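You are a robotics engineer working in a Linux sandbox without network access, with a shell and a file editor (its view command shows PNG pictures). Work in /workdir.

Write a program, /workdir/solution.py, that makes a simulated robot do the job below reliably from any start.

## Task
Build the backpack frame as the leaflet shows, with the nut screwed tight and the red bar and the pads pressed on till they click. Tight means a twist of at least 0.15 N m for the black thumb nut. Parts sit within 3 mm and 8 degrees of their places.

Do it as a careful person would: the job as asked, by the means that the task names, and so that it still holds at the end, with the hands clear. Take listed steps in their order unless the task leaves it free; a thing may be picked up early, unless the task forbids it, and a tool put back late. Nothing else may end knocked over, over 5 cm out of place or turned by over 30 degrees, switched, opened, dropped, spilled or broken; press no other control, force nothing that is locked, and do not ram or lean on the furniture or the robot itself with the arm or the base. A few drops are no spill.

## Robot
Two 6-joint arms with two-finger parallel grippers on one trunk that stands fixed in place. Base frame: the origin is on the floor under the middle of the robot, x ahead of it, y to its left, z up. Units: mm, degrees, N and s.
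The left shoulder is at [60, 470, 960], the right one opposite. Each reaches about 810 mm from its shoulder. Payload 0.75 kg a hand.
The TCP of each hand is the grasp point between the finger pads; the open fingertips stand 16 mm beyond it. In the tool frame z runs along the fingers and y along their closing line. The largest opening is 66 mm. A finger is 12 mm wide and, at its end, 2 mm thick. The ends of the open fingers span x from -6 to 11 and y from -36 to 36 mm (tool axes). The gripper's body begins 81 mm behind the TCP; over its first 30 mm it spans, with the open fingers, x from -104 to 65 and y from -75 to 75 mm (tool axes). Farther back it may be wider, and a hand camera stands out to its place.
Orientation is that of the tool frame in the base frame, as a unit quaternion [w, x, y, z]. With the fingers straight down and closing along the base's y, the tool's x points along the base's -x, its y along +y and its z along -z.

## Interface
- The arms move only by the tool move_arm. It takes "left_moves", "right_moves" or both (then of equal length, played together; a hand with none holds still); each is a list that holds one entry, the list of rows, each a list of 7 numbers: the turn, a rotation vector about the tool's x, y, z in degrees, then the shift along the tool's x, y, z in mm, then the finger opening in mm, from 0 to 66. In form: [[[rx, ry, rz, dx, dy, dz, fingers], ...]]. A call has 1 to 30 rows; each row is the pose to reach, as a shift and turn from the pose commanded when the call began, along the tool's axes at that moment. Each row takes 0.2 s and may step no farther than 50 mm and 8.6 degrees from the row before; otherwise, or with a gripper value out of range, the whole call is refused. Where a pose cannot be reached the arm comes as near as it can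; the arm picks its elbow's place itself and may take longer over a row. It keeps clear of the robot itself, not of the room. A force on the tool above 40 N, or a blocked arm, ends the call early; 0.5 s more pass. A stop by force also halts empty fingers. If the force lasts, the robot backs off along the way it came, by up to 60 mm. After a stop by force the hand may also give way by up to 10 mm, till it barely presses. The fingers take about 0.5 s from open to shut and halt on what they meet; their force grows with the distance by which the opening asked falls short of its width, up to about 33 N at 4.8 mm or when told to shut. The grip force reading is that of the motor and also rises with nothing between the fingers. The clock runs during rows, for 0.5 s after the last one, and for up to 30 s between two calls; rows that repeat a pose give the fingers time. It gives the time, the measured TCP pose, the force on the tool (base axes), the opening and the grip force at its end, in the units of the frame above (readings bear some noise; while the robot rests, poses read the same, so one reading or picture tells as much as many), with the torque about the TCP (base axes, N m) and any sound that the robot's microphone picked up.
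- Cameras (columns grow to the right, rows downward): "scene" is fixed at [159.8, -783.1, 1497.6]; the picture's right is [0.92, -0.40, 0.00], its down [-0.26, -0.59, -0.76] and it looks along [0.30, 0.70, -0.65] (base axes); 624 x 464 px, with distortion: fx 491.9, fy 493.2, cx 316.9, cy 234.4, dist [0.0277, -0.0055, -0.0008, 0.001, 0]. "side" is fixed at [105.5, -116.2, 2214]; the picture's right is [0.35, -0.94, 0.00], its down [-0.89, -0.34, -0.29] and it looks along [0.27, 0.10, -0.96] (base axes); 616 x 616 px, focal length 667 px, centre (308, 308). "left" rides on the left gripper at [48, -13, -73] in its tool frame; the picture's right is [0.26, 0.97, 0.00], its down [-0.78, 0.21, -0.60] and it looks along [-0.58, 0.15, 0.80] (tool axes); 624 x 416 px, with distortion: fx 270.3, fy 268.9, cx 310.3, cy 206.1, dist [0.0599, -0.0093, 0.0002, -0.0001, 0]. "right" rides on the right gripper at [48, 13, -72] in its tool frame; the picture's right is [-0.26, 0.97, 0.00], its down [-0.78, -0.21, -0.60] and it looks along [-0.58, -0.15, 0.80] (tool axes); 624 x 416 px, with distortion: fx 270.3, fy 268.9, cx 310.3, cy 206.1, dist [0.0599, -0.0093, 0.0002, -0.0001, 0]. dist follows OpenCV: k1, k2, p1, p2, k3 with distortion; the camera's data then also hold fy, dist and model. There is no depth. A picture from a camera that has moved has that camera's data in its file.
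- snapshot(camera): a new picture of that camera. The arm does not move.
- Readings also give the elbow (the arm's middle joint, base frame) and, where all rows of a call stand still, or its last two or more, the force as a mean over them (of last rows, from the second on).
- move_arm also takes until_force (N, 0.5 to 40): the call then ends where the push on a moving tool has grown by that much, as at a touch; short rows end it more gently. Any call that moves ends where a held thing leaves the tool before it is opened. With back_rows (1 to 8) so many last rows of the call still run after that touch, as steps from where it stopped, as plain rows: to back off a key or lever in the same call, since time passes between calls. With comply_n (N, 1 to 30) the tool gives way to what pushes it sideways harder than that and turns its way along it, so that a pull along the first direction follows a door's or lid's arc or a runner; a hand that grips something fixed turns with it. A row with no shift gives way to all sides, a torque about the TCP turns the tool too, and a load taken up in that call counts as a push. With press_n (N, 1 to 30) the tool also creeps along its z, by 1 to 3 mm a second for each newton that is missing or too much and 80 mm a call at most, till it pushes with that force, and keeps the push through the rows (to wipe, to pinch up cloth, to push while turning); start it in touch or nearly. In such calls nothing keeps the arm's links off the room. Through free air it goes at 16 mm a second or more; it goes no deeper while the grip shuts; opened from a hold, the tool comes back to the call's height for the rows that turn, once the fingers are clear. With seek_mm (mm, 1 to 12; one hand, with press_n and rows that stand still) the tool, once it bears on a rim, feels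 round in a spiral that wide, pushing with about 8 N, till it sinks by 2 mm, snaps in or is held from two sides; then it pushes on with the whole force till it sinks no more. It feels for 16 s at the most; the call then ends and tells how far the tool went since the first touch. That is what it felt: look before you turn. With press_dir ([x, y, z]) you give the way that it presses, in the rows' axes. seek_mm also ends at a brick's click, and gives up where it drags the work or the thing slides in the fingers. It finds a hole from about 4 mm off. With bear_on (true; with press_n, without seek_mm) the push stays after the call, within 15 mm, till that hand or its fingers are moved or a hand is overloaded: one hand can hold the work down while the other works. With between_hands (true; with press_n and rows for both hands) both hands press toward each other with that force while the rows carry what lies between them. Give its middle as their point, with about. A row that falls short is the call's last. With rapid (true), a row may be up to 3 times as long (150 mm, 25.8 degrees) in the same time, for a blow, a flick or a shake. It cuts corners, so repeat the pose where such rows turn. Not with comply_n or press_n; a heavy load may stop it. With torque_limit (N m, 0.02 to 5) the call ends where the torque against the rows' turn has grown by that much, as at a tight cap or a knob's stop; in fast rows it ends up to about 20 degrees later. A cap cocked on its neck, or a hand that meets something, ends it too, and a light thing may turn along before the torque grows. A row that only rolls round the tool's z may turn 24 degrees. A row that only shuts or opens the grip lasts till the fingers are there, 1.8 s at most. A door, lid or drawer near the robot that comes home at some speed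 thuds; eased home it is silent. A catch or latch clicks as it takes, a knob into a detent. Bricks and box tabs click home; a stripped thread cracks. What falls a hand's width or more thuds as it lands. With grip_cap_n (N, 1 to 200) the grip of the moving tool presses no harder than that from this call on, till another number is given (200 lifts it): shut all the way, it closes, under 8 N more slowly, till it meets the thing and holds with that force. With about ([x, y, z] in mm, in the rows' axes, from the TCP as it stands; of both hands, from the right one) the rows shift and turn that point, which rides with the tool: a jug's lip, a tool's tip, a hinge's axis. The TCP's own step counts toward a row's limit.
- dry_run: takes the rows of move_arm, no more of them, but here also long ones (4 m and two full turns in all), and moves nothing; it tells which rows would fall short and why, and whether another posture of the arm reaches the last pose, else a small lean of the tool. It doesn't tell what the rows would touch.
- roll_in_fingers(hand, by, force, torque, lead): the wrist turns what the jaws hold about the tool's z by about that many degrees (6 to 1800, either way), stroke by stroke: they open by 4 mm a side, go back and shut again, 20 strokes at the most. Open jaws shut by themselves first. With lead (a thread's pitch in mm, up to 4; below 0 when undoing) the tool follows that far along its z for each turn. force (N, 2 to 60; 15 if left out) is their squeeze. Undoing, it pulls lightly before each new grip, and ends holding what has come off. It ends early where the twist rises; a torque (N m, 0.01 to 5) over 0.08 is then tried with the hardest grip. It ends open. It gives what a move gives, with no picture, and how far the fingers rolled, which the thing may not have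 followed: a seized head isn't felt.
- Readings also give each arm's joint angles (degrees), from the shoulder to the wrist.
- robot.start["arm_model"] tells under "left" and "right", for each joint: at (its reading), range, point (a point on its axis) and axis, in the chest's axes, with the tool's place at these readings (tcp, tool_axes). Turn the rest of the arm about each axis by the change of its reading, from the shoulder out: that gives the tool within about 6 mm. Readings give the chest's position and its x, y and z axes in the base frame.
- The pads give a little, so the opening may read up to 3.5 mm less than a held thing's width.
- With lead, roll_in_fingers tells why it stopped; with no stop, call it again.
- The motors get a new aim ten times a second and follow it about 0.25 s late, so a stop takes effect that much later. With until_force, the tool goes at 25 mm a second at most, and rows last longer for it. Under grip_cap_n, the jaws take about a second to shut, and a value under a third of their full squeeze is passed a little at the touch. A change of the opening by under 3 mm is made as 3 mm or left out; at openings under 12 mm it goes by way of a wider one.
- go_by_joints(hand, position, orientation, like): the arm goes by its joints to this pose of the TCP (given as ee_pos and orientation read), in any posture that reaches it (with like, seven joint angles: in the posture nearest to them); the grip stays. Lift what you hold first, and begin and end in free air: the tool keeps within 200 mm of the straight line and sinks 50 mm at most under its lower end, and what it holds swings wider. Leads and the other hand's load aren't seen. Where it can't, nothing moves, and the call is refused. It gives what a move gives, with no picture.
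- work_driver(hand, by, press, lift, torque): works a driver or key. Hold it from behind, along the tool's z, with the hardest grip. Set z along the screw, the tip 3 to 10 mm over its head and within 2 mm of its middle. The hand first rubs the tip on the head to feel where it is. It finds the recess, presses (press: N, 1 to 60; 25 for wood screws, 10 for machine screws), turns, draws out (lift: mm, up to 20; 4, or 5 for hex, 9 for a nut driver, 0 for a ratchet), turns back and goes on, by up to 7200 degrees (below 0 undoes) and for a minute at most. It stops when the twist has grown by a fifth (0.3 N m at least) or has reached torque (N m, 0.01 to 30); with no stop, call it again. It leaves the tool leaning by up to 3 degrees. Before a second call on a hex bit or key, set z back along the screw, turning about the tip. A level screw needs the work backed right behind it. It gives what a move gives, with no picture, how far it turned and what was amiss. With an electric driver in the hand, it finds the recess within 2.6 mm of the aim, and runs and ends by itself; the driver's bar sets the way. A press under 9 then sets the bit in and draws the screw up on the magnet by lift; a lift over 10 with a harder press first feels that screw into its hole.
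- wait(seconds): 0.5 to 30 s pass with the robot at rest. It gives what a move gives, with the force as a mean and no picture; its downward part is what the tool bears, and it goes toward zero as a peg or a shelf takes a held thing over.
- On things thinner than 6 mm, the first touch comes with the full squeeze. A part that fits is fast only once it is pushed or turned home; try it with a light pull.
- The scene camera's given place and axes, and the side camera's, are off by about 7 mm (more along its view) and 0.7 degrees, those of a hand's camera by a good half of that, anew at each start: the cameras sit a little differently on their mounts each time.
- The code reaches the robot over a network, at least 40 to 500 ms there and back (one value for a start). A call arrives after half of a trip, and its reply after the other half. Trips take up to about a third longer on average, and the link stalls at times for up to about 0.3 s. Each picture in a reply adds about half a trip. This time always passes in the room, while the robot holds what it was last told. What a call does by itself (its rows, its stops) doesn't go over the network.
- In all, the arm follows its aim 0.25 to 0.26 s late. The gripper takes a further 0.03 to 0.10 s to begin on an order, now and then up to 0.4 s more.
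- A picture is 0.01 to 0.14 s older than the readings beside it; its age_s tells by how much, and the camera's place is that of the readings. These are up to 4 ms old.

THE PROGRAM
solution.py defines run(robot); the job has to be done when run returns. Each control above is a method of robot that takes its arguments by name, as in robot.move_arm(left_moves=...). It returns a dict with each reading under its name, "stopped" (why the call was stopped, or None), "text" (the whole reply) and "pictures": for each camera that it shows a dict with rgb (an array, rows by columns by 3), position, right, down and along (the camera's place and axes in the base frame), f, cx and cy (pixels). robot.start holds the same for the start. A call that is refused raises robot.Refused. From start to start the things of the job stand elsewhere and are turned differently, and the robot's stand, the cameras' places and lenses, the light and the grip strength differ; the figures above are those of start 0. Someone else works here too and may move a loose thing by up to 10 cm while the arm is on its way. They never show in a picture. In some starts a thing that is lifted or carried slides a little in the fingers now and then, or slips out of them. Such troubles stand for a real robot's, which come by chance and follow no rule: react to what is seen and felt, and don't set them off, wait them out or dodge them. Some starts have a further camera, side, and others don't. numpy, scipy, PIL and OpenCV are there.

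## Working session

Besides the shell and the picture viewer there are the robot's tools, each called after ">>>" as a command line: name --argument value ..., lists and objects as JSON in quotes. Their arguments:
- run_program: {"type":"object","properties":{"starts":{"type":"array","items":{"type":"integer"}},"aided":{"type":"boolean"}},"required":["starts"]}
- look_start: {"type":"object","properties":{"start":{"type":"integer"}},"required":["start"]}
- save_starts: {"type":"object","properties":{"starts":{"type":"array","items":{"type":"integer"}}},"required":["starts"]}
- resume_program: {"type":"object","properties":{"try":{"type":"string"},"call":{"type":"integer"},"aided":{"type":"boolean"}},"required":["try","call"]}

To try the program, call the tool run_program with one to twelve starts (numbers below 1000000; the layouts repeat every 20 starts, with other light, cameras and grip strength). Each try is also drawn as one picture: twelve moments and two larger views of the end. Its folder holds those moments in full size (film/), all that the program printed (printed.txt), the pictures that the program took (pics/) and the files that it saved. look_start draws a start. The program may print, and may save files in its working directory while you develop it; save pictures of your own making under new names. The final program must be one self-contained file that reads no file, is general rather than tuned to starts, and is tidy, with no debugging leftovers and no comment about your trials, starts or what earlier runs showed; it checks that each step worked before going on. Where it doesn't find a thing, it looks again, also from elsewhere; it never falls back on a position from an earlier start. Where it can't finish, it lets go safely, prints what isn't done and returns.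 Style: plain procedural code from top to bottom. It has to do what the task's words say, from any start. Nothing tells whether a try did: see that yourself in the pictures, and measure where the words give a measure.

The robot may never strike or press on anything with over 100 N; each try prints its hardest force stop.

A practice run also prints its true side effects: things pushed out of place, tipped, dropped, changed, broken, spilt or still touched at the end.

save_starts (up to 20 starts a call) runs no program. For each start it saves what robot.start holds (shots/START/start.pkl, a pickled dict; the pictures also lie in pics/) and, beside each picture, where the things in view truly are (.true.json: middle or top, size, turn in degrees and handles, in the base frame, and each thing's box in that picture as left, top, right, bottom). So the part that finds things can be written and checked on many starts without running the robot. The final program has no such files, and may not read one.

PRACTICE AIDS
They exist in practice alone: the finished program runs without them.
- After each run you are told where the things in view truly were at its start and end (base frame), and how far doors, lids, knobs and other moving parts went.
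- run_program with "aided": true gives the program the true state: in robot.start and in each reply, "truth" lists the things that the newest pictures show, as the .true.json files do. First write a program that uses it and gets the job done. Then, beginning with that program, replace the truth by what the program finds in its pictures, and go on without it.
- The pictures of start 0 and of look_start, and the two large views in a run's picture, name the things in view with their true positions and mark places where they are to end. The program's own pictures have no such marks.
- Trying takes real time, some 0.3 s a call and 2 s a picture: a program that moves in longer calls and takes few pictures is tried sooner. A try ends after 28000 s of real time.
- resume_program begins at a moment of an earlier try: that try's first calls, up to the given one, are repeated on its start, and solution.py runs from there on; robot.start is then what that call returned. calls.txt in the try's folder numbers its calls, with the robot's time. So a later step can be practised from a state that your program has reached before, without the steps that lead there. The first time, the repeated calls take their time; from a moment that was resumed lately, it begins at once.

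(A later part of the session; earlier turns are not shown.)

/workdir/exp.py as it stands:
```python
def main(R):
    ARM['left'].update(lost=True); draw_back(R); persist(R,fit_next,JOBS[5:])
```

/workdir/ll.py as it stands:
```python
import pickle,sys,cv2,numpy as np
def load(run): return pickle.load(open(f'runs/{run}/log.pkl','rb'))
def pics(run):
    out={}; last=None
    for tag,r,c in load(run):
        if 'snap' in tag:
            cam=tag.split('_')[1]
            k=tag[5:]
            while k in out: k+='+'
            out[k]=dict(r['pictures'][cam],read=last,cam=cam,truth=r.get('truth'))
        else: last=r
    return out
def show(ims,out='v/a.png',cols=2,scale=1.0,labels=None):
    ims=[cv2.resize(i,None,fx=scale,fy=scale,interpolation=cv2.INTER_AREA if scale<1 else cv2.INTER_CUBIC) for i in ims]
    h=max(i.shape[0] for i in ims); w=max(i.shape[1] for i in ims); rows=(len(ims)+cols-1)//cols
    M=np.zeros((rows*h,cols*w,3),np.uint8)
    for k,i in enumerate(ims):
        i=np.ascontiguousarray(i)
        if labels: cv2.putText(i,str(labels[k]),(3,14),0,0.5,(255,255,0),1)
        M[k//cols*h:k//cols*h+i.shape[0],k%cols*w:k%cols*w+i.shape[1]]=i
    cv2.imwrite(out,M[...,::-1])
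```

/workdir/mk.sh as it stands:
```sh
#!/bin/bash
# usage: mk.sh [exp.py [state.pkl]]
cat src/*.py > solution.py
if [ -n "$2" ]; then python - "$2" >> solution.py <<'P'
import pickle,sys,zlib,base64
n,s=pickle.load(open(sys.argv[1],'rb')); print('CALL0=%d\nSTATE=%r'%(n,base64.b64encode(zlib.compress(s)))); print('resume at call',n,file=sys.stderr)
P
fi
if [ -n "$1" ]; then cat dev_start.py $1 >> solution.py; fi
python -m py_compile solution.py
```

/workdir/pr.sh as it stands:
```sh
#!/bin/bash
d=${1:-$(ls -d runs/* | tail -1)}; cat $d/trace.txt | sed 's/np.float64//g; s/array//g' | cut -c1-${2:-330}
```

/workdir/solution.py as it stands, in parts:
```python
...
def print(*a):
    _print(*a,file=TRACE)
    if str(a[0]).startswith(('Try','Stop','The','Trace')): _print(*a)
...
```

```bash
cd /workdir && python - <<'P'
import cv2,numpy as np
from ll import show
ims=[cv2.imread(f'runs/052_start175/pics/{n}_left.png')[:,:,::-1] for n in (509,513,522,533)]
show(ims)
P
```

```text
(no output)
```

View /workdir/v/a.png

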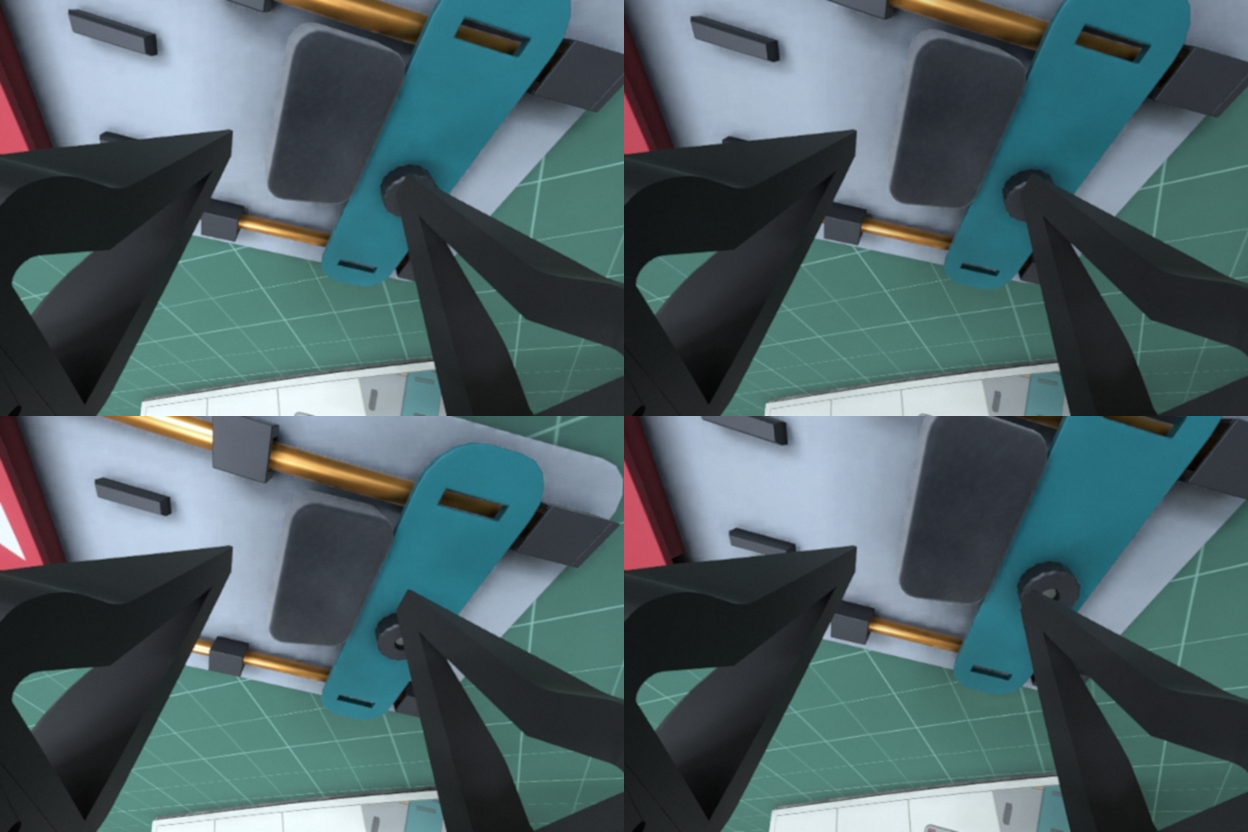

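```bash
cd /workdir && ./mk.sh none.py
```

```text
(no output)
```

>>> run_program --starts '[178,179,180,181,190,191,192,193]' --aided true

```text
start 178: the program ran to its end; ended at 864 s after 482 calls; force stops 0; side effects: none; picture: runs/053_start178/film.png
truly, at the start (base frame, mm): frame stay middle [491.0, -273.0, 761.0], turned 106.0 degrees; frame stay middle [507.0, -331.0, 761.0], turned 106.0 degrees; teal hip plate middle [580.0, 450.0, 758.0], turned -90.0 degrees; red top bar middle [585.0, 365.0, 756.0], turned -90.0 degrees; black thumb nut middle [471.0, 309.0, 752.0], turned 166.0 degrees; shoulder pad middle [448.0, 453.0, 757.0], turned -90.0 degrees; shoulder pad middle [385.0, 453.0, 757.0], turned -90.0 degrees; lumbar pad middle [382.0, 297.0, 756.0], turned 171.0 degrees; pad board middle [520.0, 405.0, 748.0], turned -90.0 degrees; backpack frame sheet middle [520.0, 130.0, 755.0], turned -90.0 degrees; stay board middle [499.0, -303.0, 750.0], turned -74.0 degrees
truly, at the end (base frame, mm): frame stay middle [454.0, 134.0, 749.0], turned 179.0 degrees; frame stay middle [577.0, 131.0, 749.0], turned 179.0 degrees; teal hip plate middle [516.0, 203.0, 759.0], turned -92.0 degrees; red top bar middle [513.0, -1.0, 752.0], turned -91.0 degrees; black thumb nut middle [516.0, 203.0, 768.0], turned -35.0 degrees; shoulder pad middle [541.0, 59.0, 753.0], turned -92.0 degrees; shoulder pad middle [487.0, 60.0, 753.0], turned -92.0 degrees; lumbar pad middle [515.0, 139.0, 755.0], turned -91.0 degrees; pad board middle [520.0, 405.0, 748.0], turned -90.0 degrees; stay board middle [499.0, -303.0, 750.0], turned -74.0 degrees; backpack frame sheet middle [515.0, 121.0, 755.0], turned -91.0 degrees; teal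 cord lock barrel middle [660.0, -595.0, 764.0], turned -90.0 degrees; red cord lock barrel middle [720.0, -595.0, 764.0], turned -90.0 degrees; barrel block middle [720.0, -595.0, 746.0], turned -90.0 degrees
The frame is built.

start 179: the program ran to its end; ended at 995 s after 463 calls; force stops 0; side effects: none; picture: runs/053_start179/film.png
truly, at the start (base frame, mm): frame stay middle [546.0, -305.0, 761.0], turned 110.0 degrees; frame stay middle [567.0, -361.0, 761.0], turned 110.0 degrees; teal hip plate middle [580.0, 400.0, 758.0], turned -90.0 degrees; red top bar middle [585.0, 315.0, 756.0], turned -90.0 degrees; black thumb nut middle [468.0, 293.0, 754.0], turned 90.0 degrees; shoulder pad middle [448.0, 403.0, 757.0], turned -90.0 degrees; shoulder pad middle [394.0, 484.0, 749.0], turned 12.0 degrees; lumbar pad middle [400.0, 308.0, 759.0], turned 0.0 degrees; backpack frame sheet middle [520.0, 80.0, 755.0], turned -90.0 degrees; pad board middle [520.0, 355.0, 748.0], turned -90.0 degrees
truly, at the end (base frame, mm): frame stay middle [452.0, 92.0, 749.0], turned 179.0 degrees; frame stay middle [577.0, 90.0, 749.0], turned 179.0 degrees; teal hip plate middle [515.0, 162.0, 759.0], turned -91.0 degrees; red top bar middle [512.0, -42.0, 752.0], turned -91.0 degrees; black thumb nut middle [516.0, 162.0, 768.0], turned -119.0 degrees; shoulder pad middle [540.0, 17.0, 753.0], turned 89.0 degrees; shoulder pad middle [486.0, 18.0, 753.0], turned 89.0 degrees; lumbar pad middle [514.0, 98.0, 755.0], turned 89.0 degrees; pad board middle [520.0, 355.0, 748.0], turned -90.0 degrees; stay board middle [556.0, -333.0, 750.0], turned -70.0 degrees; backpack frame sheet middle [514.0, 80.0, 755.0], turned -91.0 degrees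; teal cord lock barrel middle [660.0, -645.0, 764.0], turned -90.0 degrees
Trying again: the plate did not drop over its key
The frame is built.

start 180: the program ran to its end; ended at 930 s after 447 calls; force stops 0; side effects: none; picture: runs/053_start180/film.png
truly, at the start (base frame, mm): frame stay middle [585.0, -385.0, 761.0], turned 66.0 degrees; frame stay middle [560.0, -440.0, 761.0], turned 66.0 degrees; teal hip plate middle [591.0, 373.0, 758.0], turned -94.0 degrees; red top bar middle [591.0, 288.0, 756.0], turned -94.0 degrees; black thumb nut middle [480.0, 293.0, 754.0], turned 68.0 degrees; shoulder pad middle [459.0, 384.0, 757.0], turned -94.0 degrees; shoulder pad middle [374.0, 395.0, 756.0], turned 106.0 degrees; lumbar pad middle [387.0, 297.0, 759.0], turned -14.0 degrees; pad board middle [528.0, 331.0, 748.0], turned -94.0 degrees; backpack frame sheet middle [520.0, 30.0, 755.0], turned -90.0 degrees
truly, at the end (base frame, mm): frame stay middle [452.0, 42.0, 749.0], turned 179.0 degrees; frame stay middle [574.0, 39.0, 749.0], turned 179.0 degrees; teal hip plate middle [515.0, 112.0, 759.0], turned -92.0 degrees; red top bar middle [511.0, -92.0, 752.0], turned -91.0 degrees; black thumb nut middle [514.0, 112.0, 768.0], turned -151.0 degrees; shoulder pad middle [539.0, -33.0, 753.0], turned -91.0 degrees; shoulder pad middle [485.0, -32.0, 753.0], turned 89.0 degrees; lumbar pad middle [513.0, 48.0, 755.0], turned 89.0 degrees; pad board middle [528.0, 331.0, 748.0], turned -94.0 degrees; stay board middle [572.0, -414.0, 750.0], turned -114.0 degrees; backpack frame sheet middle [513.0, 30.0, 755.0], turned -91.0 degrees; teal cord lock barrel middle [660.0, -695.0, 764.0], turned -90.0 degrees
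The frame is built.

start 181: the program ran to its end; ended at 912 s after 502 calls; force stops 0; side effects: none; picture: runs/053_start181/film.png
truly, at the start (base frame, mm): frame stay middle [492.0, -385.0, 761.0], turned 98.0 degrees; frame stay middle [500.0, -444.0, 761.0], turned 98.0 degrees; teal hip plate middle [580.0, 350.0, 758.0], turned -90.0 degrees; red top bar middle [585.0, 265.0, 756.0], turned -90.0 degrees; black thumb nut middle [387.0, 149.0, 746.0], turned -113.0 degrees; shoulder pad middle [448.0, 353.0, 757.0], turned -90.0 degrees; shoulder pad middle [382.0, 425.0, 749.0], turned -1.0 degrees; lumbar pad middle [363.0, 218.0, 758.0], turned 67.0 degrees; pad board middle [520.0, 305.0, 748.0], turned -90.0 degrees; backpack frame sheet middle [520.0, 30.0, 755.0], turned -90.0 degrees
truly, at the end (base frame, mm): frame stay middle [451.0, 39.0, 749.0], turned 177.0 degrees; frame stay middle [575.0, 33.0, 749.0], turned 177.0 degrees; teal hip plate middle [516.0, 107.0, 759.0], turned -93.0 degrees; red top bar middle [506.0, -96.0, 752.0], turned -92.0 degrees; black thumb nut middle [517.0, 108.0, 768.0], turned 24.0 degrees; shoulder pad middle [536.0, -38.0, 753.0], turned 87.0 degrees; shoulder pad middle [482.0, -35.0, 753.0], turned 87.0 degrees; lumbar pad middle [513.0, 44.0, 755.0], turned 87.0 degrees; stay board middle [496.0, -416.0, 750.0], turned -82.0 degrees; pad board middle [520.0, 305.0, 748.0], turned -90.0 degrees; backpack frame sheet middle [512.0, 26.0, 755.0], turned -93.0 degrees; teal cord lock barrel middle [660.0, -695.0, 764.0], turned -90.0 degrees
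The frame is built.

start 190: the program ran to its end; ended at 875 s after 453 calls; force stops 0; side effects: none; picture: runs/053_start190/film.png
truly, at the start (base frame, mm): frame stay middle [501.0, -360.0, 761.0], turned 103.0 degrees; frame stay middle [514.0, -419.0, 761.0], turned 103.0 degrees; teal hip plate middle [530.0, 350.0, 758.0], turned -90.0 degrees; red top bar middle [547.0, 244.0, 756.0], turned 95.0 degrees; black thumb nut middle [413.0, 286.0, 754.0], turned -169.0 degrees; shoulder pad middle [398.0, 353.0, 757.0], turned -90.0 degrees; shoulder pad middle [306.0, 343.0, 755.0], turned 174.0 degrees; lumbar pad middle [330.0, 254.0, 759.0], turned 74.0 degrees; pad board middle [470.0, 305.0, 748.0], turned -90.0 degrees; backpack frame sheet middle [470.0, 30.0, 755.0], turned -90.0 degrees; stay board middle [508.0, -391.0, 750.0], turned -77.0 degrees
truly, at the end (base frame, mm): frame stay middle [401.0, 37.0, 749.0], turned -179.0 degrees; frame stay middle [526.0, 40.0, 749.0], turned -179.0 degrees; teal hip plate middle [462.0, 109.0, 759.0], turned -90.0 degrees; red top bar middle [465.0, -95.0, 752.0], turned -89.0 degrees; black thumb nut middle [462.0, 109.0, 768.0], turned -15.0 degrees; shoulder pad middle [437.0, -36.0, 753.0], turned 91.0 degrees; shoulder pad middle [491.0, -35.0, 753.0], turned 91.0 degrees; lumbar pad middle [463.0, 45.0, 755.0], turned 91.0 degrees; stay board middle [508.0, -391.0, 750.0], turned -77.0 degrees; pad board middle [470.0, 305.0, 748.0], turned -90.0 degrees; backpack frame sheet middle [463.0, 27.0, 755.0], turned -89.0 degrees
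The frame is built.

start 191: the program ran to its end; ended at 854 s after 470 calls; force stops 0; side effects: none; picture: runs/053_start191/film.png
truly, at the start (base frame, mm): frame stay middle [475.0, -302.0, 761.0], turned 96.0 degrees; frame stay middle [481.0, -362.0, 761.0], turned 96.0 degrees; teal hip plate middle [530.0, 400.0, 758.0], turned -90.0 degrees; red top bar middle [523.0, 265.0, 756.0], turned 92.0 degrees; black thumb nut middle [454.0, 333.0, 754.0], turned 166.0 degrees; shoulder pad middle [405.0, 391.0, 757.0], turned 93.0 degrees; shoulder pad middle [338.0, 479.0, 749.0], turned -21.0 degrees; lumbar pad middle [332.0, 302.0, 759.0], turned -63.0 degrees; backpack frame sheet middle [470.0, 80.0, 755.0], turned -90.0 degrees; pad board middle [470.0, 355.0, 748.0], turned -90.0 degrees; stay board middle [478.0, -333.0, 750.0], turned -84.0 degrees
truly, at the end (base frame, mm): frame stay middle [400.0, 95.0, 749.0], turned 179.0 degrees; frame stay middle [524.0, 92.0, 749.0], turned 179.0 degrees; teal hip plate middle [464.0, 165.0, 759.0], turned -92.0 degrees; red top bar middle [460.0, -40.0, 752.0], turned -91.0 degrees; black thumb nut middle [464.0, 164.0, 768.0], turned -97.0 degrees; shoulder pad middle [488.0, 20.0, 753.0], turned 88.0 degrees; shoulder pad middle [434.0, 21.0, 753.0], turned -91.0 degrees; lumbar pad middle [462.0, 100.0, 755.0], turned -91.0 degrees; pad board middle [470.0, 355.0, 748.0], turned -90.0 degrees; stay board middle [478.0, -333.0, 750.0], turned -84.0 degrees; backpack frame sheet middle [462.0, 82.0, 755.0], turned -91.0 degrees; teal cord lock barrel middle [610.0, -645.0, 764.0], turned -90.0 degrees; red cord lock barrel middle [670.0, -645.0, 764.0], turned -90.0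 degrees; barrel block middle [670.0, -645.0, 746.0], turned -90.0 degrees
Trying again: the bar sits badly in the fingers
The frame is built.

start 192: the program ran to its end; ended at 831 s after 454 calls; force stops 0; side effects: none; picture: runs/053_start192/film.png
truly, at the start (base frame, mm): frame stay middle [558.0, -375.0, 761.0], turned 70.0 degrees; frame stay middle [538.0, -431.0, 761.0], turned 70.0 degrees; teal hip plate middle [530.0, 350.0, 758.0], turned -90.0 degrees; red top bar middle [535.0, 265.0, 756.0], turned -90.0 degrees; black thumb nut middle [418.0, 243.0, 754.0], turned 90.0 degrees; shoulder pad middle [404.0, 376.0, 757.0], turned -115.0 degrees; shoulder pad middle [322.0, 179.0, 749.0], turned -42.0 degrees; lumbar pad middle [310.0, 271.0, 758.0], turned 83.0 degrees; pad board middle [470.0, 305.0, 748.0], turned -90.0 degrees; backpack frame sheet middle [470.0, 30.0, 755.0], turned -90.0 degrees; leaflet middle [755.0, -42.0, 873.0], turned -88.0 degrees; stay board middle [548.0, -404.0, 750.0], turned -110.0 degrees
truly, at the end (base frame, mm): frame stay middle [405.0, 41.0, 749.0], turned -180.0 degrees; frame stay middle [529.0, 42.0, 749.0], turned -180.0 degrees; teal hip plate middle [468.0, 112.0, 759.0], turned -91.0 degrees; red top bar middle [467.0, -92.0, 752.0], turned -90.0 degrees; black thumb nut middle [468.0, 112.0, 768.0], turned -122.0 degrees; shoulder pad middle [440.0, -32.0, 753.0], turned -90.0 degrees; shoulder pad middle [494.0, -32.0, 753.0], turned 90.0 degrees; lumbar pad middle [468.0, 48.0, 755.0], turned 89.0 degrees; pad board middle [470.0, 305.0, 748.0], turned -90.0 degrees; stay board middle [548.0, -404.0, 750.0], turned -110.0 degrees; teal cord lock barrel middle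 [610.0, -695.0, 764.0], turned -90.0 degrees; backpack frame sheet middle [467.0, 30.0, 755.0], turned -90.0 degrees
The frame is built.

start 193: the program ran to its end; ended at 945 s after 517 calls; force stops 0; side effects: none; picture: runs/053_start193/film.png
truly, at the start (base frame, mm): frame stay middle [591.0, -419.0, 761.0], turned 68.0 degrees; frame stay middle [568.0, -475.0, 761.0], turned 68.0 degrees; teal hip plate middle [580.0, 300.0, 758.0], turned -90.0 degrees; red top bar middle [584.0, 185.0, 756.0], turned -73.0 degrees; black thumb nut middle [460.0, 214.0, 754.0], turned -97.0 degrees; shoulder pad middle [448.0, 303.0, 757.0], turned -90.0 degrees; shoulder pad middle [393.0, 350.0, 756.0], turned -73.0 degrees; lumbar pad middle [376.0, 181.0, 759.0], turned -100.0 degrees; pad board middle [520.0, 255.0, 748.0], turned -90.0 degrees; backpack frame sheet middle [520.0, -20.0, 755.0], turned -90.0 degrees
truly, at the end (base frame, mm): frame stay middle [447.0, -9.0, 749.0], turned 179.0 degrees; frame stay middle [571.0, -11.0, 749.0], turned 179.0 degrees; teal hip plate middle [510.0, 60.0, 759.0], turned -92.0 degrees; red top bar middle [507.0, -144.0, 752.0], turned -91.0 degrees; black thumb nut middle [511.0, 60.0, 768.0], turned 1.0 degrees; shoulder pad middle [535.0, -84.0, 753.0], turned 89.0 degrees; shoulder pad middle [481.0, -83.0, 753.0], turned 89.0 degrees; lumbar pad middle [510.0, -4.0, 755.0], turned -91.0 degrees; pad board middle [520.0, 255.0, 748.0], turned -90.0 degrees; stay board middle [578.0, -449.0, 750.0], turned -112.0 degrees
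Trying again: the nut is not where it was
The frame is built.
```

```bash
cd /workdir && ls runs/053_start179 && ./pr.sh runs/053_start179 190 | sed -n '/==== plate/,/==== nut/p'; ./pr.sh runs/053_start191 190 | sed -n '/==== bar/,/==== plate/p'; ./pr.sh runs/053_start193 190 | sed -n '/==== nut/,/==== lumbar/p' | head -20
```

```text
calls.txt
film
film.png
log.pkl
pics
printed.txt
solution.py
state_job0.pkl
state_job1.pkl
state_job2.pkl
state_job3.pkl
state_job4.pkl
state_job5.pkl
state_job6.pkl
state_job7.pkl
state_job8.pkl
trace.txt
==== plate
checkpoint job3 171 t 375.0
   174 again plate 164 1.00 [ 0.1 -0.1  1.3  0.1  0.1  0.0] 1.3 [ 582.8  393.9  756.6]/-0.5/0.1 | [580, 400, 758]/-90/0
   178 grip miss [ 1.2  0.5  0.3] open 64 lean 0 w 46.9 q5 -9
   180 held True 175 1.00 [-0.0 -0.3  0.5 -2.4 -0.0  0.2] X [ 2.7 -0.3 11.7] [ 0.2  2.4] w 46.9 | [580, 398, 799]/-90/3
   183 sheet True 94 0.86 [-0.2  0.1 -0.3 -0.0 -0.0 -0.2] -> [ 454.4   90.1  743.6 -144.2] [454, 95, 755]/-144/0
   183 held True 172 0.98 [ 0.0 -0.0 -0.0 -0.2 -0.0 -0.0] X [ 2.6 -0.3 11.7] [ 0.2  2.6] w 46.9 | [521, 143, 793]/-144/0
      off [ 1.0 -0.3 33.6  0.2 -0.3 -0.0]
   188 sheet True 105 0.94 [-0.1 -0.0  0.0  0.0  0.0  0.0] -> [ 454.4   90.2  743.6 -144.1] [454, 95, 755]/-144/0
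   188 held True 175 1.00 [-0.0 -0.0  0.0 -0.1  0.0  0.0] X [ 2.6 -0.3 11.7] [ 0.2  2.7] w 46.9 | [520, 144, 778]/-144/0
      off [-0.5 -0.1 19.8  0.1  0.2  0.1]
   191 sheet True 118 0.95 [ 0.3  0.2 -0.0  0.0 -0.0 -0.0] -> [ 454.2   90.0  743.6 -144.2] [454, 95, 755]/-144/0
   191 held True 176 1.00 [-0.0 -0.0  0.0 -0.0  0.0  0.0] X [ 2.6 -0.3 11.7] [ 0.2  2.7] w 46.9 | [520, 145, 768]/-143/0
      off [-0.6  0.4  8.9  0.0  0.1  0.2]
   202 lowered [ 2.5  1.2  5.4  0.3 -0.4  0.0] F [ 3.3 -2.5 11.1] q5 15
Trying again: the plate did not drop over its key
   204 held True 171 0.98 [-0.0 -0.0 -0.0  0.1 -0.0 -0.0] X [ 2.7 -0.3 11.7] [ 0.2  2.6] w 46.9 | [523, 142, 800]/-144/1
   206 sheet True 99 0.88 [-0.5 -0.1  0.0  0.0  0.0 -0.0] -> [ 454.5   90.3  743.6 -144.2] [454, 95, 755]/-144/0
   206 held True 171 0.97 [ 0.0 -0.0  0.0  0.0  0.0  0.0] X [ 2.6 -0.3 11.7] [ 0.2  2.6] w 46.9 | [521, 144, 790]/-144/0
      off [-0.4  0.4 31.5 -0.0 -0.1 -0.0]
   212 sheet True 103 0.94 [ 0.0  0.1  0.0  0.0 -0.0  0.0] -> [ 454.5   90.2  743.6 -144.2] [454, 95, 755]/-144/0
   212 held True 174 1.00 [-0.0 -0.0  0.1 -0.2  0.0 -0.0] X [ 2.7 -0.3 11.6] [ 0.2  2.7] w 46.9 | [520, 144, 780]/-144/0
      off [-0.1 -0.2 21.6  0.0 -0.2 -0.1]
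   216 sheet True 108 0.87 [ 0.2  0.1  0.0  0.0 -0.0  0.0] -> [ 454.4   90.1  743.6 -144.1] [454, 95, 755]/-144/0
   216 held True 174 1.00 [ 0.0 -0.0 -0.0  0.1  0.0  0.0] X [ 2.7 -0.3 11.6] [ 0.2  2.6] w 46.9 | [521, 144, 768]/-144/0
      off [ 0.7  0.7  8.9 -0.0  0.0 -0.0]
   220 lowered [ 1.4  0.8  1.4  0.2 -0.3  0.1] F [ 3.1 -1.7  1.4] q5 15
   220 release [-82.8   1.4  14.4]/90.1/0.3
   224 sheet True 154 0.94 [-0.6  0.7 -0.2  0.0  0.0 -0.4] -> [ 455.3   89.9  743.6 -144.5] [455, 95, 755]/-144/0
   224 seated 140 1.00 [-1.6 -0.4 -0.6  0.2  0.6  0.3] [-0.1  0.4  0.9  0.3  0.3  0.4] | [522, 143, 759]/-144/0
==== nut
==== bar
checkpoint job2 132 t 247.3
   137 again bar 111 0.72 [-0.5 -0.8  3.3 16.6  0.5  0.1] 1.4 [ 519.1  266.8  748.0]/-177.7/3.4 | [523, 265, 756]/92/0
   142 grip miss [ 1.6  2.4  0.4] open 50 lean 0 w 31.8 q5 -26
   144 held True 125 0.80 [-0.3  1.4 -0.2  4.6  0.5  0.2] X [ 1.5 -1.4 18.5] [ 0.3  4.6] w 31.8 | [522, 263, 799]/91/4
   147 sheet True 64 0.97 [ 0.5 -0.2 -0.1 -0.0 -0.0  0.1] -> [349.9  94.9 742.8 -99.4] [353, 94, 755]/-100/0
   147 held True 135 0.87 [-0.0  0.3  0.4  1.0  0.2 -0.1] X [ 1.4 -1.7 18.0] [ 0.5  5.6] w 31.8 | [331, -27, 798]/-100/0
   150 release [-37.6 132.5  -2.2]/174.4/1.4
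  laid down bar [ 488.0  110.0  739.8]/75.0/0.0
Trying again: the bar sits badly in the fingers
   156 again bar 108 0.71 [-0.1 -1.5  0.5  8.8 -0.2  0.0] 1.1 [ 487.2  110.3  739.0]/75.1/0.8 | [490, 108, 748]/-15/0
   164 grip miss [ 2.3 -0.5  0.4] open 50 lean 0 w 32.7 q5 -115
   166 held True 147 0.95 [-0.1  0.1 -0.7  0.2  0.0  0.2] X [  1.0   0.1  21.9] [ 0.1 -0.2] w 32.7 | [491, 108, 797]/-15/0
   168 sheet True 123 0.94 [-0.4  0.1  0.2  0.0  0.1 -0.1] -> [350.1  95.0 742.8 -99.5] [353, 94, 755]/-100/0
   168 held True 154 1.00 [ 0.2 -0.1 -0.2 -0.2 -0.1 -0.1] X [  0.9   0.0  22.1] [ 0.2 -0.0] w 32.7 | [330, -27, 799]/-100/0
      off [-1.4 -1.1 46.0 -0.1  0.2  0.1]
   174 sheet True 106 0.98 [ 0.0 -0.0  0.0  0.0  0.0 -0.1] -> [350.1  94.9 742.8 -99.6] [353, 94, 755]/-100/0
   174 held True 153 1.00 [-0.1 -0.0  0.1 -0.1  0.0  0.0] X [  0.9   0.0  22.1] [ 0.1  0.1] w 32.7 | [331, -27, 769]/-100/0
      off [ 0.3 -0.1 16.3 -0.1 -0.2  0.2]
   179 lowered [-0.6 -0.2  0.5 -0.1  0.1 -0.1] F [-4.0  6.6  4.7] q5 -52
   < 180 move_arm ['heard: snap'] w 32.7 66.0
   180 release [122.4  -0.3  -0.7]/89.8/0.2
==== plate
==== nut
checkpoint job4 229 t 425.1
Trying again: the nut is not where it was
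  survey left 2 
     nut [ 545.5  226.5  746.0]/-0.0/2.7 0.87
   240 again nut 34 0.66 [ 1.0  0.3  3.6  1.1  1.3  0.0] 2.3 [ 545.3  226.4  748.2]/0.0/1.0 | [540, 226, 754]/-98/0
   245 grip miss [ 0.6 -0.9  0.3] open 41 lean 0 w 23.8 q5 1
   247 held True 36 0.84 [ 0.1  0.1 -0.7  0.0  5.1  0.0] X [  2.5   0.1  20.8] [-4.4 -0.0] w 23.8 | [540, 226, 795]/-98/0
   249 sheet True 115 0.97 [ 0.1 -0.1 -0.1 -0.0 -0.0 -0.1] -> [ 373.2  -17.6  743.1 -109.2] [371, -20, 755]/-109/0
   249 held True 39 0.91 [ 0.3  0.0 -0.1  0.5 -4.3  0.0] X [  2.2   0.1  20.9] [-0.1 -0.5] w 23.8 | [397, 57, 795]/-177/0
      off [ 1.5  0.8 26.1  0.6  0.3 -0.1]
   253 sheet True 30 1.00 [-0.2 -0.1 -0.1 -0.0  0.0  0.1] -> [ 373.2  -17.5  743.1 -109.1] [371, -20, 755]/-109/0
   253 held True 30 0.75 [-0.1 -0.1  0.1 -0.1  0.4 -0.0] X [  2.4   0.1  20.9] [-0.6 -0.5] w 23.8 | [397, 58, 783]/2/0
      off [ 0.4 -0.3 14.8  0.7  0.4 -0.0]
   257 lowered [ 0.2  0.5  9.5  0.6  0.7  0.0] F [-4.0  3.4 10.4] q5 -122
   258 sheet True 26 0.93 [ 0.1 -0.3 -0.0 -0.0 -0.0  0.1] -> [ 373.0  -17.5  743.1 -109.1] [370, -19, 755]/-108/0
   258 held True 32 0.89 [-0.3 -0.2 -2.3 -1.3  0.5 -0.0] X [ 2.7 -0.1 23.2] [-1.1  0.8] w 23.5 | [396, 59, 775]/-1/0
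      off [  0.1  -0.1   7.2  -1.9  -1.1 178.9]
   262 turned False  q5 139 tcp [-81.0   0.0  48.5]
   266 sheet True 178 0.91 [ 1.3  2.1 -0.0 -0.0 -0.0 -0.2] -> [ 374.5  -19.3  743.0 -109.3] [372, -21, 755]/-109/0
```

```bash
cd /workdir && for r in runs/053_*; do echo $r; ./pr.sh $r 190 | grep "turned True\|lowered\|snap" | cut -c1-110; done | head -150
```

```text
runs/053_start178
   170 lowered [ 0.3 -0.1  1.5 -0.3  0.1 -0.1] F [ 0.8 -1.1  2.3] q5 -31
   < 171 move_arm ['heard: snap'] w 32.7 65.9
   200 lowered [-0.8  0.2  0.7 -0.1 -0.4  0.1] F [-3.9  3.0  8.0] q5 -10
   231 lowered [-0.0  0.2  7.6  2.6  1.7 -0.0] F [-2.7  2.4  5.8] q5 -125
   372 turned True 0.02 0.03 0.25 0.15 0.30 q5 -47 tcp [-83.8   1.7  37.6]
   385 turned True 0.03 0.03 -0.03 -0.05 0.37 q5 -117 tcp [-83.3  -0.7  38.3]
   408 lowered [-0.4  0.1  1.8 -0.3 -0.3  0.2] F [-1.3  1.5  6.8] q5 -17
   < 409 move_arm ['heard: snap'] w 45.1 65.9
   434 lowered [ 0.7 -0.2  2.5 -0.0  0.2  0.1] F [-3.2  3.3  4.3] q5 68
   < 435 move_arm ['heard: snap'] w 31.1 65.9
   466 lowered [ 0.7 -0.4  2.0 -0.2  0.1  0.1] F [ 1.4 -1.3  6.2] q5 65
   < 468 move_arm ['heard: snap'] w 31.1 65.9
runs/053_start179
   167 lowered [ 0.8  0.4  2.9  0.2 -0.1 -0.0] F [ 1.1 -1.9  3.1] q5 -4
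   < 169 move_arm ['heard: snap'] w 31.3 66.0
   202 lowered [ 2.5  1.2  5.4  0.3 -0.4  0.0] F [ 3.3 -2.5 11.1] q5 15
   220 lowered [ 1.4  0.8  1.4  0.2 -0.3  0.1] F [ 3.1 -1.7  1.4] q5 15
   240 lowered [ 1.0 -0.2  7.7 -0.5  1.2 -0.1] F [-8.0  5.2  8.2] q5 -121
   363 turned True 0.08 0.07 0.05 0.18 0.40 q5 -34 tcp [-83.8   0.6  38.3]
   375 turned True 0.00 -0.01 -0.06 -0.08 0.41 q5 -114 tcp [-84.2  -2.3  38.9]
   396 lowered [ 0.2 -0.5  1.4  0.0 -0.0 -0.0] F [-1.2 -0.9  5.0] q5 12
   < 398 move_arm ['heard: snap'] w 45.2 66.0
   420 lowered [-0.0  0.6  2.2  0.5 -0.1 -0.0] F [ 2.1 -2.9  5.8] q5 -87
   < 421 move_arm ['heard: snap'] w 30.9 66.0
   445 lowered [ 0.1 -0.6  1.4  0.1 -0.1  0.1] F [-0.8  1.3  7.0] q5 -87
   < 447 move_arm ['heard: snap'] w 30.9 66.0
runs/053_start180
   167 lowered [ 0.4  0.4  0.5  0.0  0.0  0.2] F [ 0.6 -0.7  1.8] q5 -15
   < 168 move_arm ['heard: snap'] w 32.7 66.0
   193 lowered [ 0.9 -0.4  0.2  0.0 -0.3 -0.2] F [-1.8  0.4  6.1] q5 6
   222 lowered [-0.1 -0.1  7.7 -1.1  1.2  0.0] F [ 2.4 -1.7  9.2] q5 -121
   342 turned True -0.02 0.00 0.01 0.08 0.31 q5 -23 tcp [-82.9   1.1  37.6]
   358 turned True 0.03 0.22 0.18 0.09 0.35 q5 -93 tcp [-87.0  -1.8  38.1]
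   377 lowered [-1.0 -0.3  5.7  0.2  0.2  0.2] F [ 0.8 -1.5 13.7] q5 1
   < 378 move_arm ['heard: snap'] w 44.9 66.0
   409 lowered [ 0.3 -0.0  1.7  0.2  0.2  0.1] F [ 0.3 -1.4  4.4] q5 89
   < 410 move_arm ['heard: snap'] w 31.2 66.0
   430 lowered [ 0.4  0.0  1.8  0.0 -0.3 -0.1] F [-4.0  6.3  8.8] q5 77
   < 431 move_arm ['heard: snap'] w 31.5 66.0
runs/053_start181
   166 lowered [-1.4 -0.4  0.3 -0.0  0.2  0.1] F [-3.2  5.5  2.7] q5 3
   < 167 move_arm ['heard: snap'] w 32.7 65.9
   217 lowered [-0.2  0.1  0.5  0.1  0.2  0.1] F [-9.7  7.9  4.6] q5 10
   252 lowered [ 0.6  0.5  7.3 -0.4 -0.3 -0.1] F [-9.8  8.8  8.0] q5 -116
   383 turned True 0.09 0.05 0.19 0.26 0.45 q5 21 tcp [-81.9   1.7  38.6]
   394 turned True 0.03 0.04 -0.01 -0.02 0.40 q5 -108 tcp [-84.4  -2.0  37.9]
   421 lowered [-0.4 -0.2  1.8  0.2  0.3  0.1] F [-0.8  1.9  7.3] q5 5
   < 422 move_arm ['heard: snap'] w 45.2 65.9
   460 lowered [ 0.0  0.0  2.1 -0.2  0.3  0.3] F [-3.0  3.8  6.6] q5 -82
   < 461 move_arm ['heard: snap'] w 31.2 65.9
   485 lowered [ 0.2  0.1  1.8 -0.1 -0.1  0.1] F [-0.6  1.6  6.4] q5 -80
   < 486 move_arm ['heard: snap'] w 31.2 65.9
runs/053_start190
   167 lowered [-0.1  0.3  0.4 -0.1 -0.4  0.2] F [ 1.2 -2.2  4.9] q5 -7
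   < 168 move_arm ['heard: snap'] w 32.6 65.9
   198 lowered [ 0.3  0.2  0.3  0.2 -0.2 -0.1] F [ 2.2 -2.0  6.4] q5 15
   218 lowered [ 0.2  0.3  7.7 -0.8  0.7 -0.1] F [-0.6  2.5  8.7] q5 -121
   347 turned True 0.04 0.05 0.05 0.19 0.36 q5 -33 tcp [-82.6   0.5  38.7]
   358 turned True -0.04 -0.01 0.01 0.02 0.28 q5 -113 tcp [-83.8  -1.4  37.9]
   381 lowered [ 0.5  0.1  1.6 -0.1 -0.0 -0.0] F [-4.3  5.6  5.5] q5 9
   < 382 move_arm ['heard: snap'] w 45.1 65.9
   404 lowered [ 0.2 -0.9  2.8 -0.4 -0.4 -0.0] F [-0.2  0.5  5.0] q5 83
   < 405 move_arm ['heard: snap'] w 31.1 65.9
   435 lowered [ 0.1 -0.1  1.4  0.1  0.1 -0.2] F [-0.5  0.8  5.0] q5 -90
   < 436 move_arm ['heard: snap'] w 31.1 65.9
runs/053_start191
   179 lowered [-0.6 -0.2  0.5 -0.1  0.1 -0.1] F [-4.0  6.6  4.7] q5 -52
   < 180 move_arm ['heard: snap'] w 32.7 66.0
   205 lowered [-0.3  0.2  0.5  0.1  0.2 -0.1] F [-0.9  1.5  6.2] q5 -37
   229 lowered [-0.3  0.6  7.5 -1.2  0.9  0.1] F [  0.2   0.6  12.2] q5 -120
   365 turned True -0.01 0.08 0.08 0.25 0.36 q5 -12 tcp [-82.1  -0.2  38.5]
   376 turned True -0.05 -0.03 -0.04 0.02 0.34 q5 -112 tcp [-84.7  -0.5  38.6]
   398 lowered [ 0.7 -0.5  1.4 -0.2  0.0  0.0] F [ 0.3 -0.1  5.8] q5 -42
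   < 400 move_arm ['heard: snap'] w 45.2 66.0
   426 lowered [-0.7 -0.6  1.7 -0.2 -0.1  0.2] F [ 1.3 -1.9  4.9] q5 44
   < 427 move_arm ['heard: snap'] w 31.2 66.0
   453 lowered [-0.6 -0.5  1.8  0.1  0.1  0.1] F [ 1.6 -0.1  7.2] q5 39
   < 454 move_arm ['heard: snap'] w 31.2 66.0
runs/053_start192
   164 lowered [ 0.0 -0.2  0.5 -0.0 -0.1 -0.2] F [ 1.7 -1.7  5.5] q5 -3
   < 165 move_arm ['heard: snap'] w 31.2 65.9
   196 lowered [-0.7 -0.7  0.3  0.0  0.1 -0.2] F [-8.1  7.5  5.5] q5 18
   221 lowered [-0.0 -0.0  7.4 -1.2  0.7  0.1] F [-5.5  6.4  4.4] q5 -119
   346 turned True 0.07 0.09 0.15 0.28 0.42 q5 -1 tcp [-82.5   1.3  37.8]
   358 turned True -0.04 0.00 -0.01 0.00 0.36 q5 -111 tcp [-83.4  -0.6  38.1]
   385 lowered [-0.1  0.1  1.6  0.0  0.1 -0.1] F [-1.6  2.2  6.0] q5 13
   < 386 move_arm ['heard: snap'] w 45.1 65.9
   413 lowered [ 0.6  0.3  1.9  0.2 -0.2 -0.1] F [ 1.4 -1.0  4.0] q5 -86
   < 415 move_arm ['heard: snap'] w 31.0 65.9
   437 lowered [-0.4 -0.8  1.4 -0.2  0.2 -0.0] F [ 0.0  0.0  4.5] q5 -85
   < 438 move_arm ['heard: snap'] w 31.0 65.9
runs/053_start193
   181 lowered [-0.1 -0.0  1.3 -0.0 -0.1 -0.1] F [ 1.6 -2.0  2.3] q5 13
   < 182 move_arm ['heard: snap'] w 32.6 65.6
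   225 lowered [-0.3  0.2  0.4 -0.0 -0.0 -0.1] F [ 2.6 -2.9  9.3] q5 -33
   257 lowered [ 0.2  0.5  9.5  0.6  0.7  0.0] F [-4.0  3.4 10.4] q5 -122
   384 turned True -0.01 -0.02 0.03 0.17 0.37 q5 -35 tcp [-83.0   1.9  38.4]
   398 turned True -0.03 -0.03 -0.02 0.11 0.34 q5 -105 tcp [-85.4   0.8  38.3]
   427 lowered [-1.4  0.1  3.2  0.1  0.3  0.0] F [ 0.1 -1.9  2.7] q5 -37
   < 429 move_arm ['heard: snap'] w 45.2 65.6
   467 lowered [ 0.0  1.1  4.5  0.1 -0.1  0.2] F [ 0.8 -0.9  9.6] q5 -71
   < 468 move_arm ['heard: snap'] w 30.9 65.6
   494 lowered [ 0.2 -0.3  1.6 -0.0  0.1 -0.2] F [ 3.8 -4.2  6.6] q5 -67
   < 495 move_arm ['heard: snap'] w 30.9 65.6
```

```bash
cd /workdir && ./mk.sh && wc solution.py && python - <<'P'
import ast,re,collections
s=open('solution.py').read(); t=ast.parse(s)
defs=[n.name for n in t.body if isinstance(n,(ast.FunctionDef,ast.ClassDef))]
for n in t.body:
    if isinstance(n,ast.Assign):
        for tg in n.targets: defs+=[x.id for x in ast.walk(tg) if isinstance(x,ast.Name) and isinstance(x.ctx,ast.Store)]
uses=collections.Counter(x.id for x in ast.walk(t) if isinstance(x,ast.Name) and isinstance(x.ctx,ast.Load))
print('unused',[d for d in defs if not uses[d]]); print('dups',[d for d,c in collections.Counter(defs).items() if c>1])
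for f in ast.walk(t):
    if isinstance(f,ast.FunctionDef):
        st={x.id for x in ast.walk(f) if isinstance(x,ast.Name) and isinstance(x.ctx,ast.Store)}|{a.arg for a in f.args.args}
        ld={x.id for x in ast.walk(f) if isinstance(x,ast.Name) and isinstance(x.ctx,ast.Load)}
        if st-ld-{'_'}: print('unused local',f.name,st-ld-{'_'})
        if st&set(defs): print('shadow',f.name,st&set(defs))
L=s.split('\n'); print(collections.Counter(min(len(l)//10*10,150) for l in L if len(l)>=110))
P
python -m pyflakes solution.py 2>&1 | head; grep -n "#" solution.py | grep -v "# ------"
```

```text
 1953 11866 89076 solution.py
unused ['run']
dups []
shadow solid {'look'}
shadow box {'look'}
shadow mark {'look'}
shadow slopes {'look'}
shadow classes {'ground'}
shadow survey {'spots'}
shadow ground {'on_sheet'}
shadow grips {'offset'}
unused local lay_down {'length'}
Counter({110: 57, 120: 40, 130: 13, 140: 1})
python3.13: No module named pyflakes
109:SHOULDER_END = 80.3      # the upper arm's farthest swing from the vertical
110:JOINT_GIVE = np.array([0.145, 0.145, 0.14, 0.6, 0.6, 0.6])     # degrees per N m
111:ARM = {}                 # per hand: what was commanded, what is read, the camera's mount, the load
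112:WORLD = {}               # the calibration and where the things are
114:# The calibration vector holds, for each arm, the joints' offsets and sag, the shift and tilt of
115:# its foot and the error of its camera's mount; then the sheet's x, y, z and yaw.
442:# Each kind of part has its origin in the middle of its underside and x along its length.
443:# lies: the usual height of the underside; tips: how far above the underside the fingertips take it.
452:# The turn of a round part about its own axis cannot be seen.
459:# Mixes of red, green and blue that are higher inside a piece than around it.
463:CONTRAST["near foam"] = CONTRAST["foam"] + [(-.6, -.6, -.6), (.6, .6, .6)]     # close up, the fuzzy rim may be the lighter side
644:TABLE, BOARD = 740.0, 8.0    # the height of the mat, and the thickness of the boards on it
645:MAT_HUE = (-0.37, -0.18)     # log(red / green) and log(blue / green) where the sheet is grey
911:            if fallen:     # down from its stand, or on top of another part
973:CLEAR = 825.0     # the height at which empty fingers pass over everything on the table
974:CARRIED = 790.0   # the same for the underside of a part, kept low in case it slips out
1125:HANDLES = (-125.0, 11.0)    # the sheet is slid by the pocket or the loop of its near stay
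1127:STAY_LEAN = 20              # if they can, the fingers point this far along the stay that they hold
1214:REACH = 570.0        # how far from its shoulder a wrist may be while the hand presses
1216:NUT_HOLD = np.array([2.0, 0.0, 15.7])     # the nut is held between the pads' middle and the last joint's axis
1217:NUT_STROKE = (-120.0, 140.0)     # the last joint's readings at both ends of a turn of the nut
1297:    pivot = 4.0 * is_round * UP     # leaning fingers must still meet a round part at its widest
1389:    play = spread_of(3, 0.8, 3.5, 4 if part["name"] == "bar" else 1.5, 4, 1)     # in the tool's frame
1529:LOOP_MOUTH = 22.0       # where along the sheet a stay's tip enters its loop
1530:STAY_HOME = -136.5      # and where it meets the end of its pocket
1531:AFLOAT = (0.3, 1.2, 1.2)     # the tip's height in successive pushes: too high it meets the loop, too low it drags the sheet
1579:    if abs(off[2]) < 5 and np.linalg.norm(off[3:]) < 3.5:     # on its stand it lies more level than the pictures can tell
1788:# Twists as read at the wrist, in N m.  Both leave the 0.15 that is asked for after the joint's friction;
1789:# the lower one counts where the fingers slide round the nut before they reach the higher.
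1871:# The leaflet's order: each part, and its seat in the sheet's frame.
```

```bash
cd /workdir && ls shots | sort -n | tr '\n' ' '; ls shots/3 shots/3/pics; python - <<'P'
import json,glob
for k in range(20):
    seen={}
    for f in glob.glob(f'shots/{k}/**/*.true.json',recursive=True):
        d=json.load(open(f)); d=d if isinstance(d,list) else d.get('things',d)
        for t in d: seen.setdefault(t['name'],t)
    g=lambda n:[ (tuple(round(c) for c in t.get('centre',t.get('middle',[0,0,0]))),round(t.get('yaw',0))) for m,t in seen.items() if n in m][:1]
    print(k,'sheet',g('frame sheet'),'stayb',g('stay board'),'padb',g('pad board'))
P
cat fakeplan.py | head -60
```

```text
0 1 2 3 4 5 6 7 8 9 10 11 12 13 14 15 16 17 18 19 34 100 101 102 103 104 105 106 107 108 109 110 111 112 113 114 115 116 117 118 119 120 121 122 123 124 125 126 127 128 129 130 131 132 133 134 135 136 137 138 139 140 141 142 143 144 145 146 147 148 149 150 151 152 153 154 155 156 157 158 shots/3:
pics
start.pkl

shots/3/pics:
000_left.json
000_left.png
000_left.true.json
000_right.json
000_right.png
000_right.true.json
000_scene.json
000_scene.png
000_scene.true.json
000_side.json
000_side.png
000_side.true.json
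0 sheet [((520, 30, 755), -90)] stayb [] padb [((528, 331, 748), -94)]
1 sheet [((520, 30, 755), -90)] stayb [] padb [((520, 305, 748), -90)]
2 sheet [((470, 30, 755), -90)] stayb [] padb [((478, 322, 748), -94)]
3 sheet [((520, 30, 755), -90)] stayb [] padb [((539, 327, 748), -89)]
4 sheet [((520, -20, 755), -90)] stayb [] padb [((520, 255, 748), -90)]
5 sheet [((570, 80, 755), -90)] stayb [] padb [((570, 355, 748), -90)]
6 sheet [((520, 80, 755), -90)] stayb [((563, -327, 750), -73)] padb [((520, 355, 748), -90)]
7 sheet [((470, -20, 755), -90)] stayb [] padb [((470, 255, 748), -90)]
8 sheet [((570, 80, 755), -90)] stayb [((551, -310, 750), -102)] padb [((570, 355, 748), -90)]
9 sheet [((470, 30, 755), -90)] stayb [((511, -366, 750), -79)] padb [((472, 314, 748), -89)]
10 sheet [((470, 30, 755), -90)] stayb [] padb [((470, 305, 748), -90)]
11 sheet [((470, 80, 755), -90)] stayb [] padb [((470, 355, 748), -90)]
12 sheet [((470, 30, 755), -90)] stayb [] padb [((470, 305, 748), -90)]
13 sheet [((520, -20, 755), -90)] stayb [] padb [((520, 255, 748), -90)]
14 sheet [((570, 30, 755), -90)] stayb [] padb [((570, 305, 748), -90)]
15 sheet [((520, 130, 755), -90)] stayb [((538, -314, 750), -114)] padb [((528, 427, 748), -91)]
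16 sheet [((470, 30, 755), -90)] stayb [] padb [((470, 305, 748), -90)]
17 sheet [((520, 30, 755), -90)] stayb [] padb [((524, 331, 748), -92)]
18 sheet [((520, 130, 755), -90)] stayb [((499, -303, 750), -74)] padb [((520, 405, 748), -90)]
19 sheet [((520, 80, 755), -90)] stayb [] padb [((520, 355, 748), -90)]
exec(open('dev.py').read())
def fake(n):
    boot(n); th=truth(n); WORLD['parts']=[]
    s=[t for t in th if 'frame sheet' in t['name']][0]['centre']; WORLD['x'][SHEET_AT]=s[0],s[1],743.5,-90; WORLD['home']=sheet_place()
    X=MAP_XY[...,0]-s[0]; Y=MAP_XY[...,1]-s[1]
    mat=(X>-185)&(Y<465)&(Y>-575); B=[]
    N={'frame stay':'stay','teal hip plate':'plate','red top bar':'bar','black thumb nut':'nut','shoulder pad':'shoulder pad','lumbar pad':'lumbar pad'}
    for t in th:
        if t['name'] in N:
            k=N[t['name']]; K=KINDS[k]; yaw=t['yaw']+(0 if k in('shoulder pad','nut') else 90)
            WORLD['parts'].append(dict(K,name=k,state='loose',pose=flat(*t['centre'][:2],t['centre'][2]-K['size'][2]/2,yaw),spread=loosely(K,2)))
        if t['name']=='pad board': B.append(apply(flat(*t['centre'],t['yaw']),ring(180,310,0,0)))
    st=[p for p in WORLD['parts'] if p['name']=='stay']; B.append(apply(flat(*(st[0]['pose']+st[1]['pose'])[:3,3]/2,yaw_of(st[0]['pose'])),ring(290,130,0,0)))
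    boards=painted(B); WORLD.update({'mat':mat,'by boards':room_in(boards)<6,'fixed':boards|((X>(120 if s[0]>560 else 175))&(abs(Y)<215))})
if __name__=='__main__':
  ims=[]
  for n in range(20):
    fake(n); out=[]; t=time.time()
    im=np.zeros(MAP_SIZE+(3,),np.uint8); im[WORLD['mat']]=(0,80,0); im[WORLD['fixed']]=(160,130,70); im[painted([footprint(p,p['pose']) for p in WORLD['parts']])]=(0,0,255); im[painted([footprint(SHEET,sheet_pose())])]=(90,90,110)
    def dr(c): cv2.polylines(im,[((footprint(SHEET,sheet_pose())-MAP_CORNER)/CELL)[:,::-1].round().astype(np.int32)],True,c)
    cols=[(255,255,0),(255,0,0),(0,255,255),(255,0,255),(255,255,255)]*3; ci=0
    for k,job in enumerate(JOBS):
        for it in range(5):
            room=room_for_sheet(loose_parts())
            if suits(job,sheet_place(),room,10): break
            P=route_for(JOBS[k:],room)
            if P is None:
                P=route_for(JOBS[k:],room_for_sheet([]))
                if P is None: out.append('IMPOSSIBLE '+job[0]); break
                r=room_in(painted(list(spots(P,*footprint(SHEET,np.eye(4),12).T))))
                p=min(loose_parts(),key=lambda p: at_cells(r,footprint(p,p['pose'])).mean()); out.append('ASIDE '+p['name']); p['pose'][:2,3]=500,WORLD['home'][1]+430; continue
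            runs=np.cumprod(handles_in_reach(P,18),0).sum(0); P=P[:runs.max()]
            cl=at_cells(room,spots(P,*rim_of(SHEET).T)).min(1)
            WORLD['x'][[48,49,51]]=P[-1]; out.append('%s:%s h%d n%d cl%d/%d'%(job[0][:5],P[-1].round().astype(int).tolist(),runs.argmax(),len(P),cl[2:].min(initial=99),cl[-1])); dr(cols[ci]); ci+=1
        p=nearest_loose(*job)
        if job[0]!='stay':
            G,o=choose_grasp(p,job[1]); X=inv(G)@p['pose']; c=min(seat_cost(p,w,X if job[0]!='nut' else pose(X[:3,3],X[:3,:3])) for w in seats_for(p,job[1]))
            if 180-tilt_of(G)>1 or c>2 or o-p['size'][1]<15: out.append('[%s lean%d m%.1f c%.1f]'%(job[0],180-tilt_of(G),(o-p['size'][1])/2,c))
        p.update(state='fitted',pose=job[1])
    print(n,WORLD['home'][:2].astype(int),' '.join(out),'%.1fs'%(time.time()-t)); ims.append(im[:260,180:680][::-1,::-1])
  ll.show(ims,cols=4,labels=range(20),scale=.9)
```

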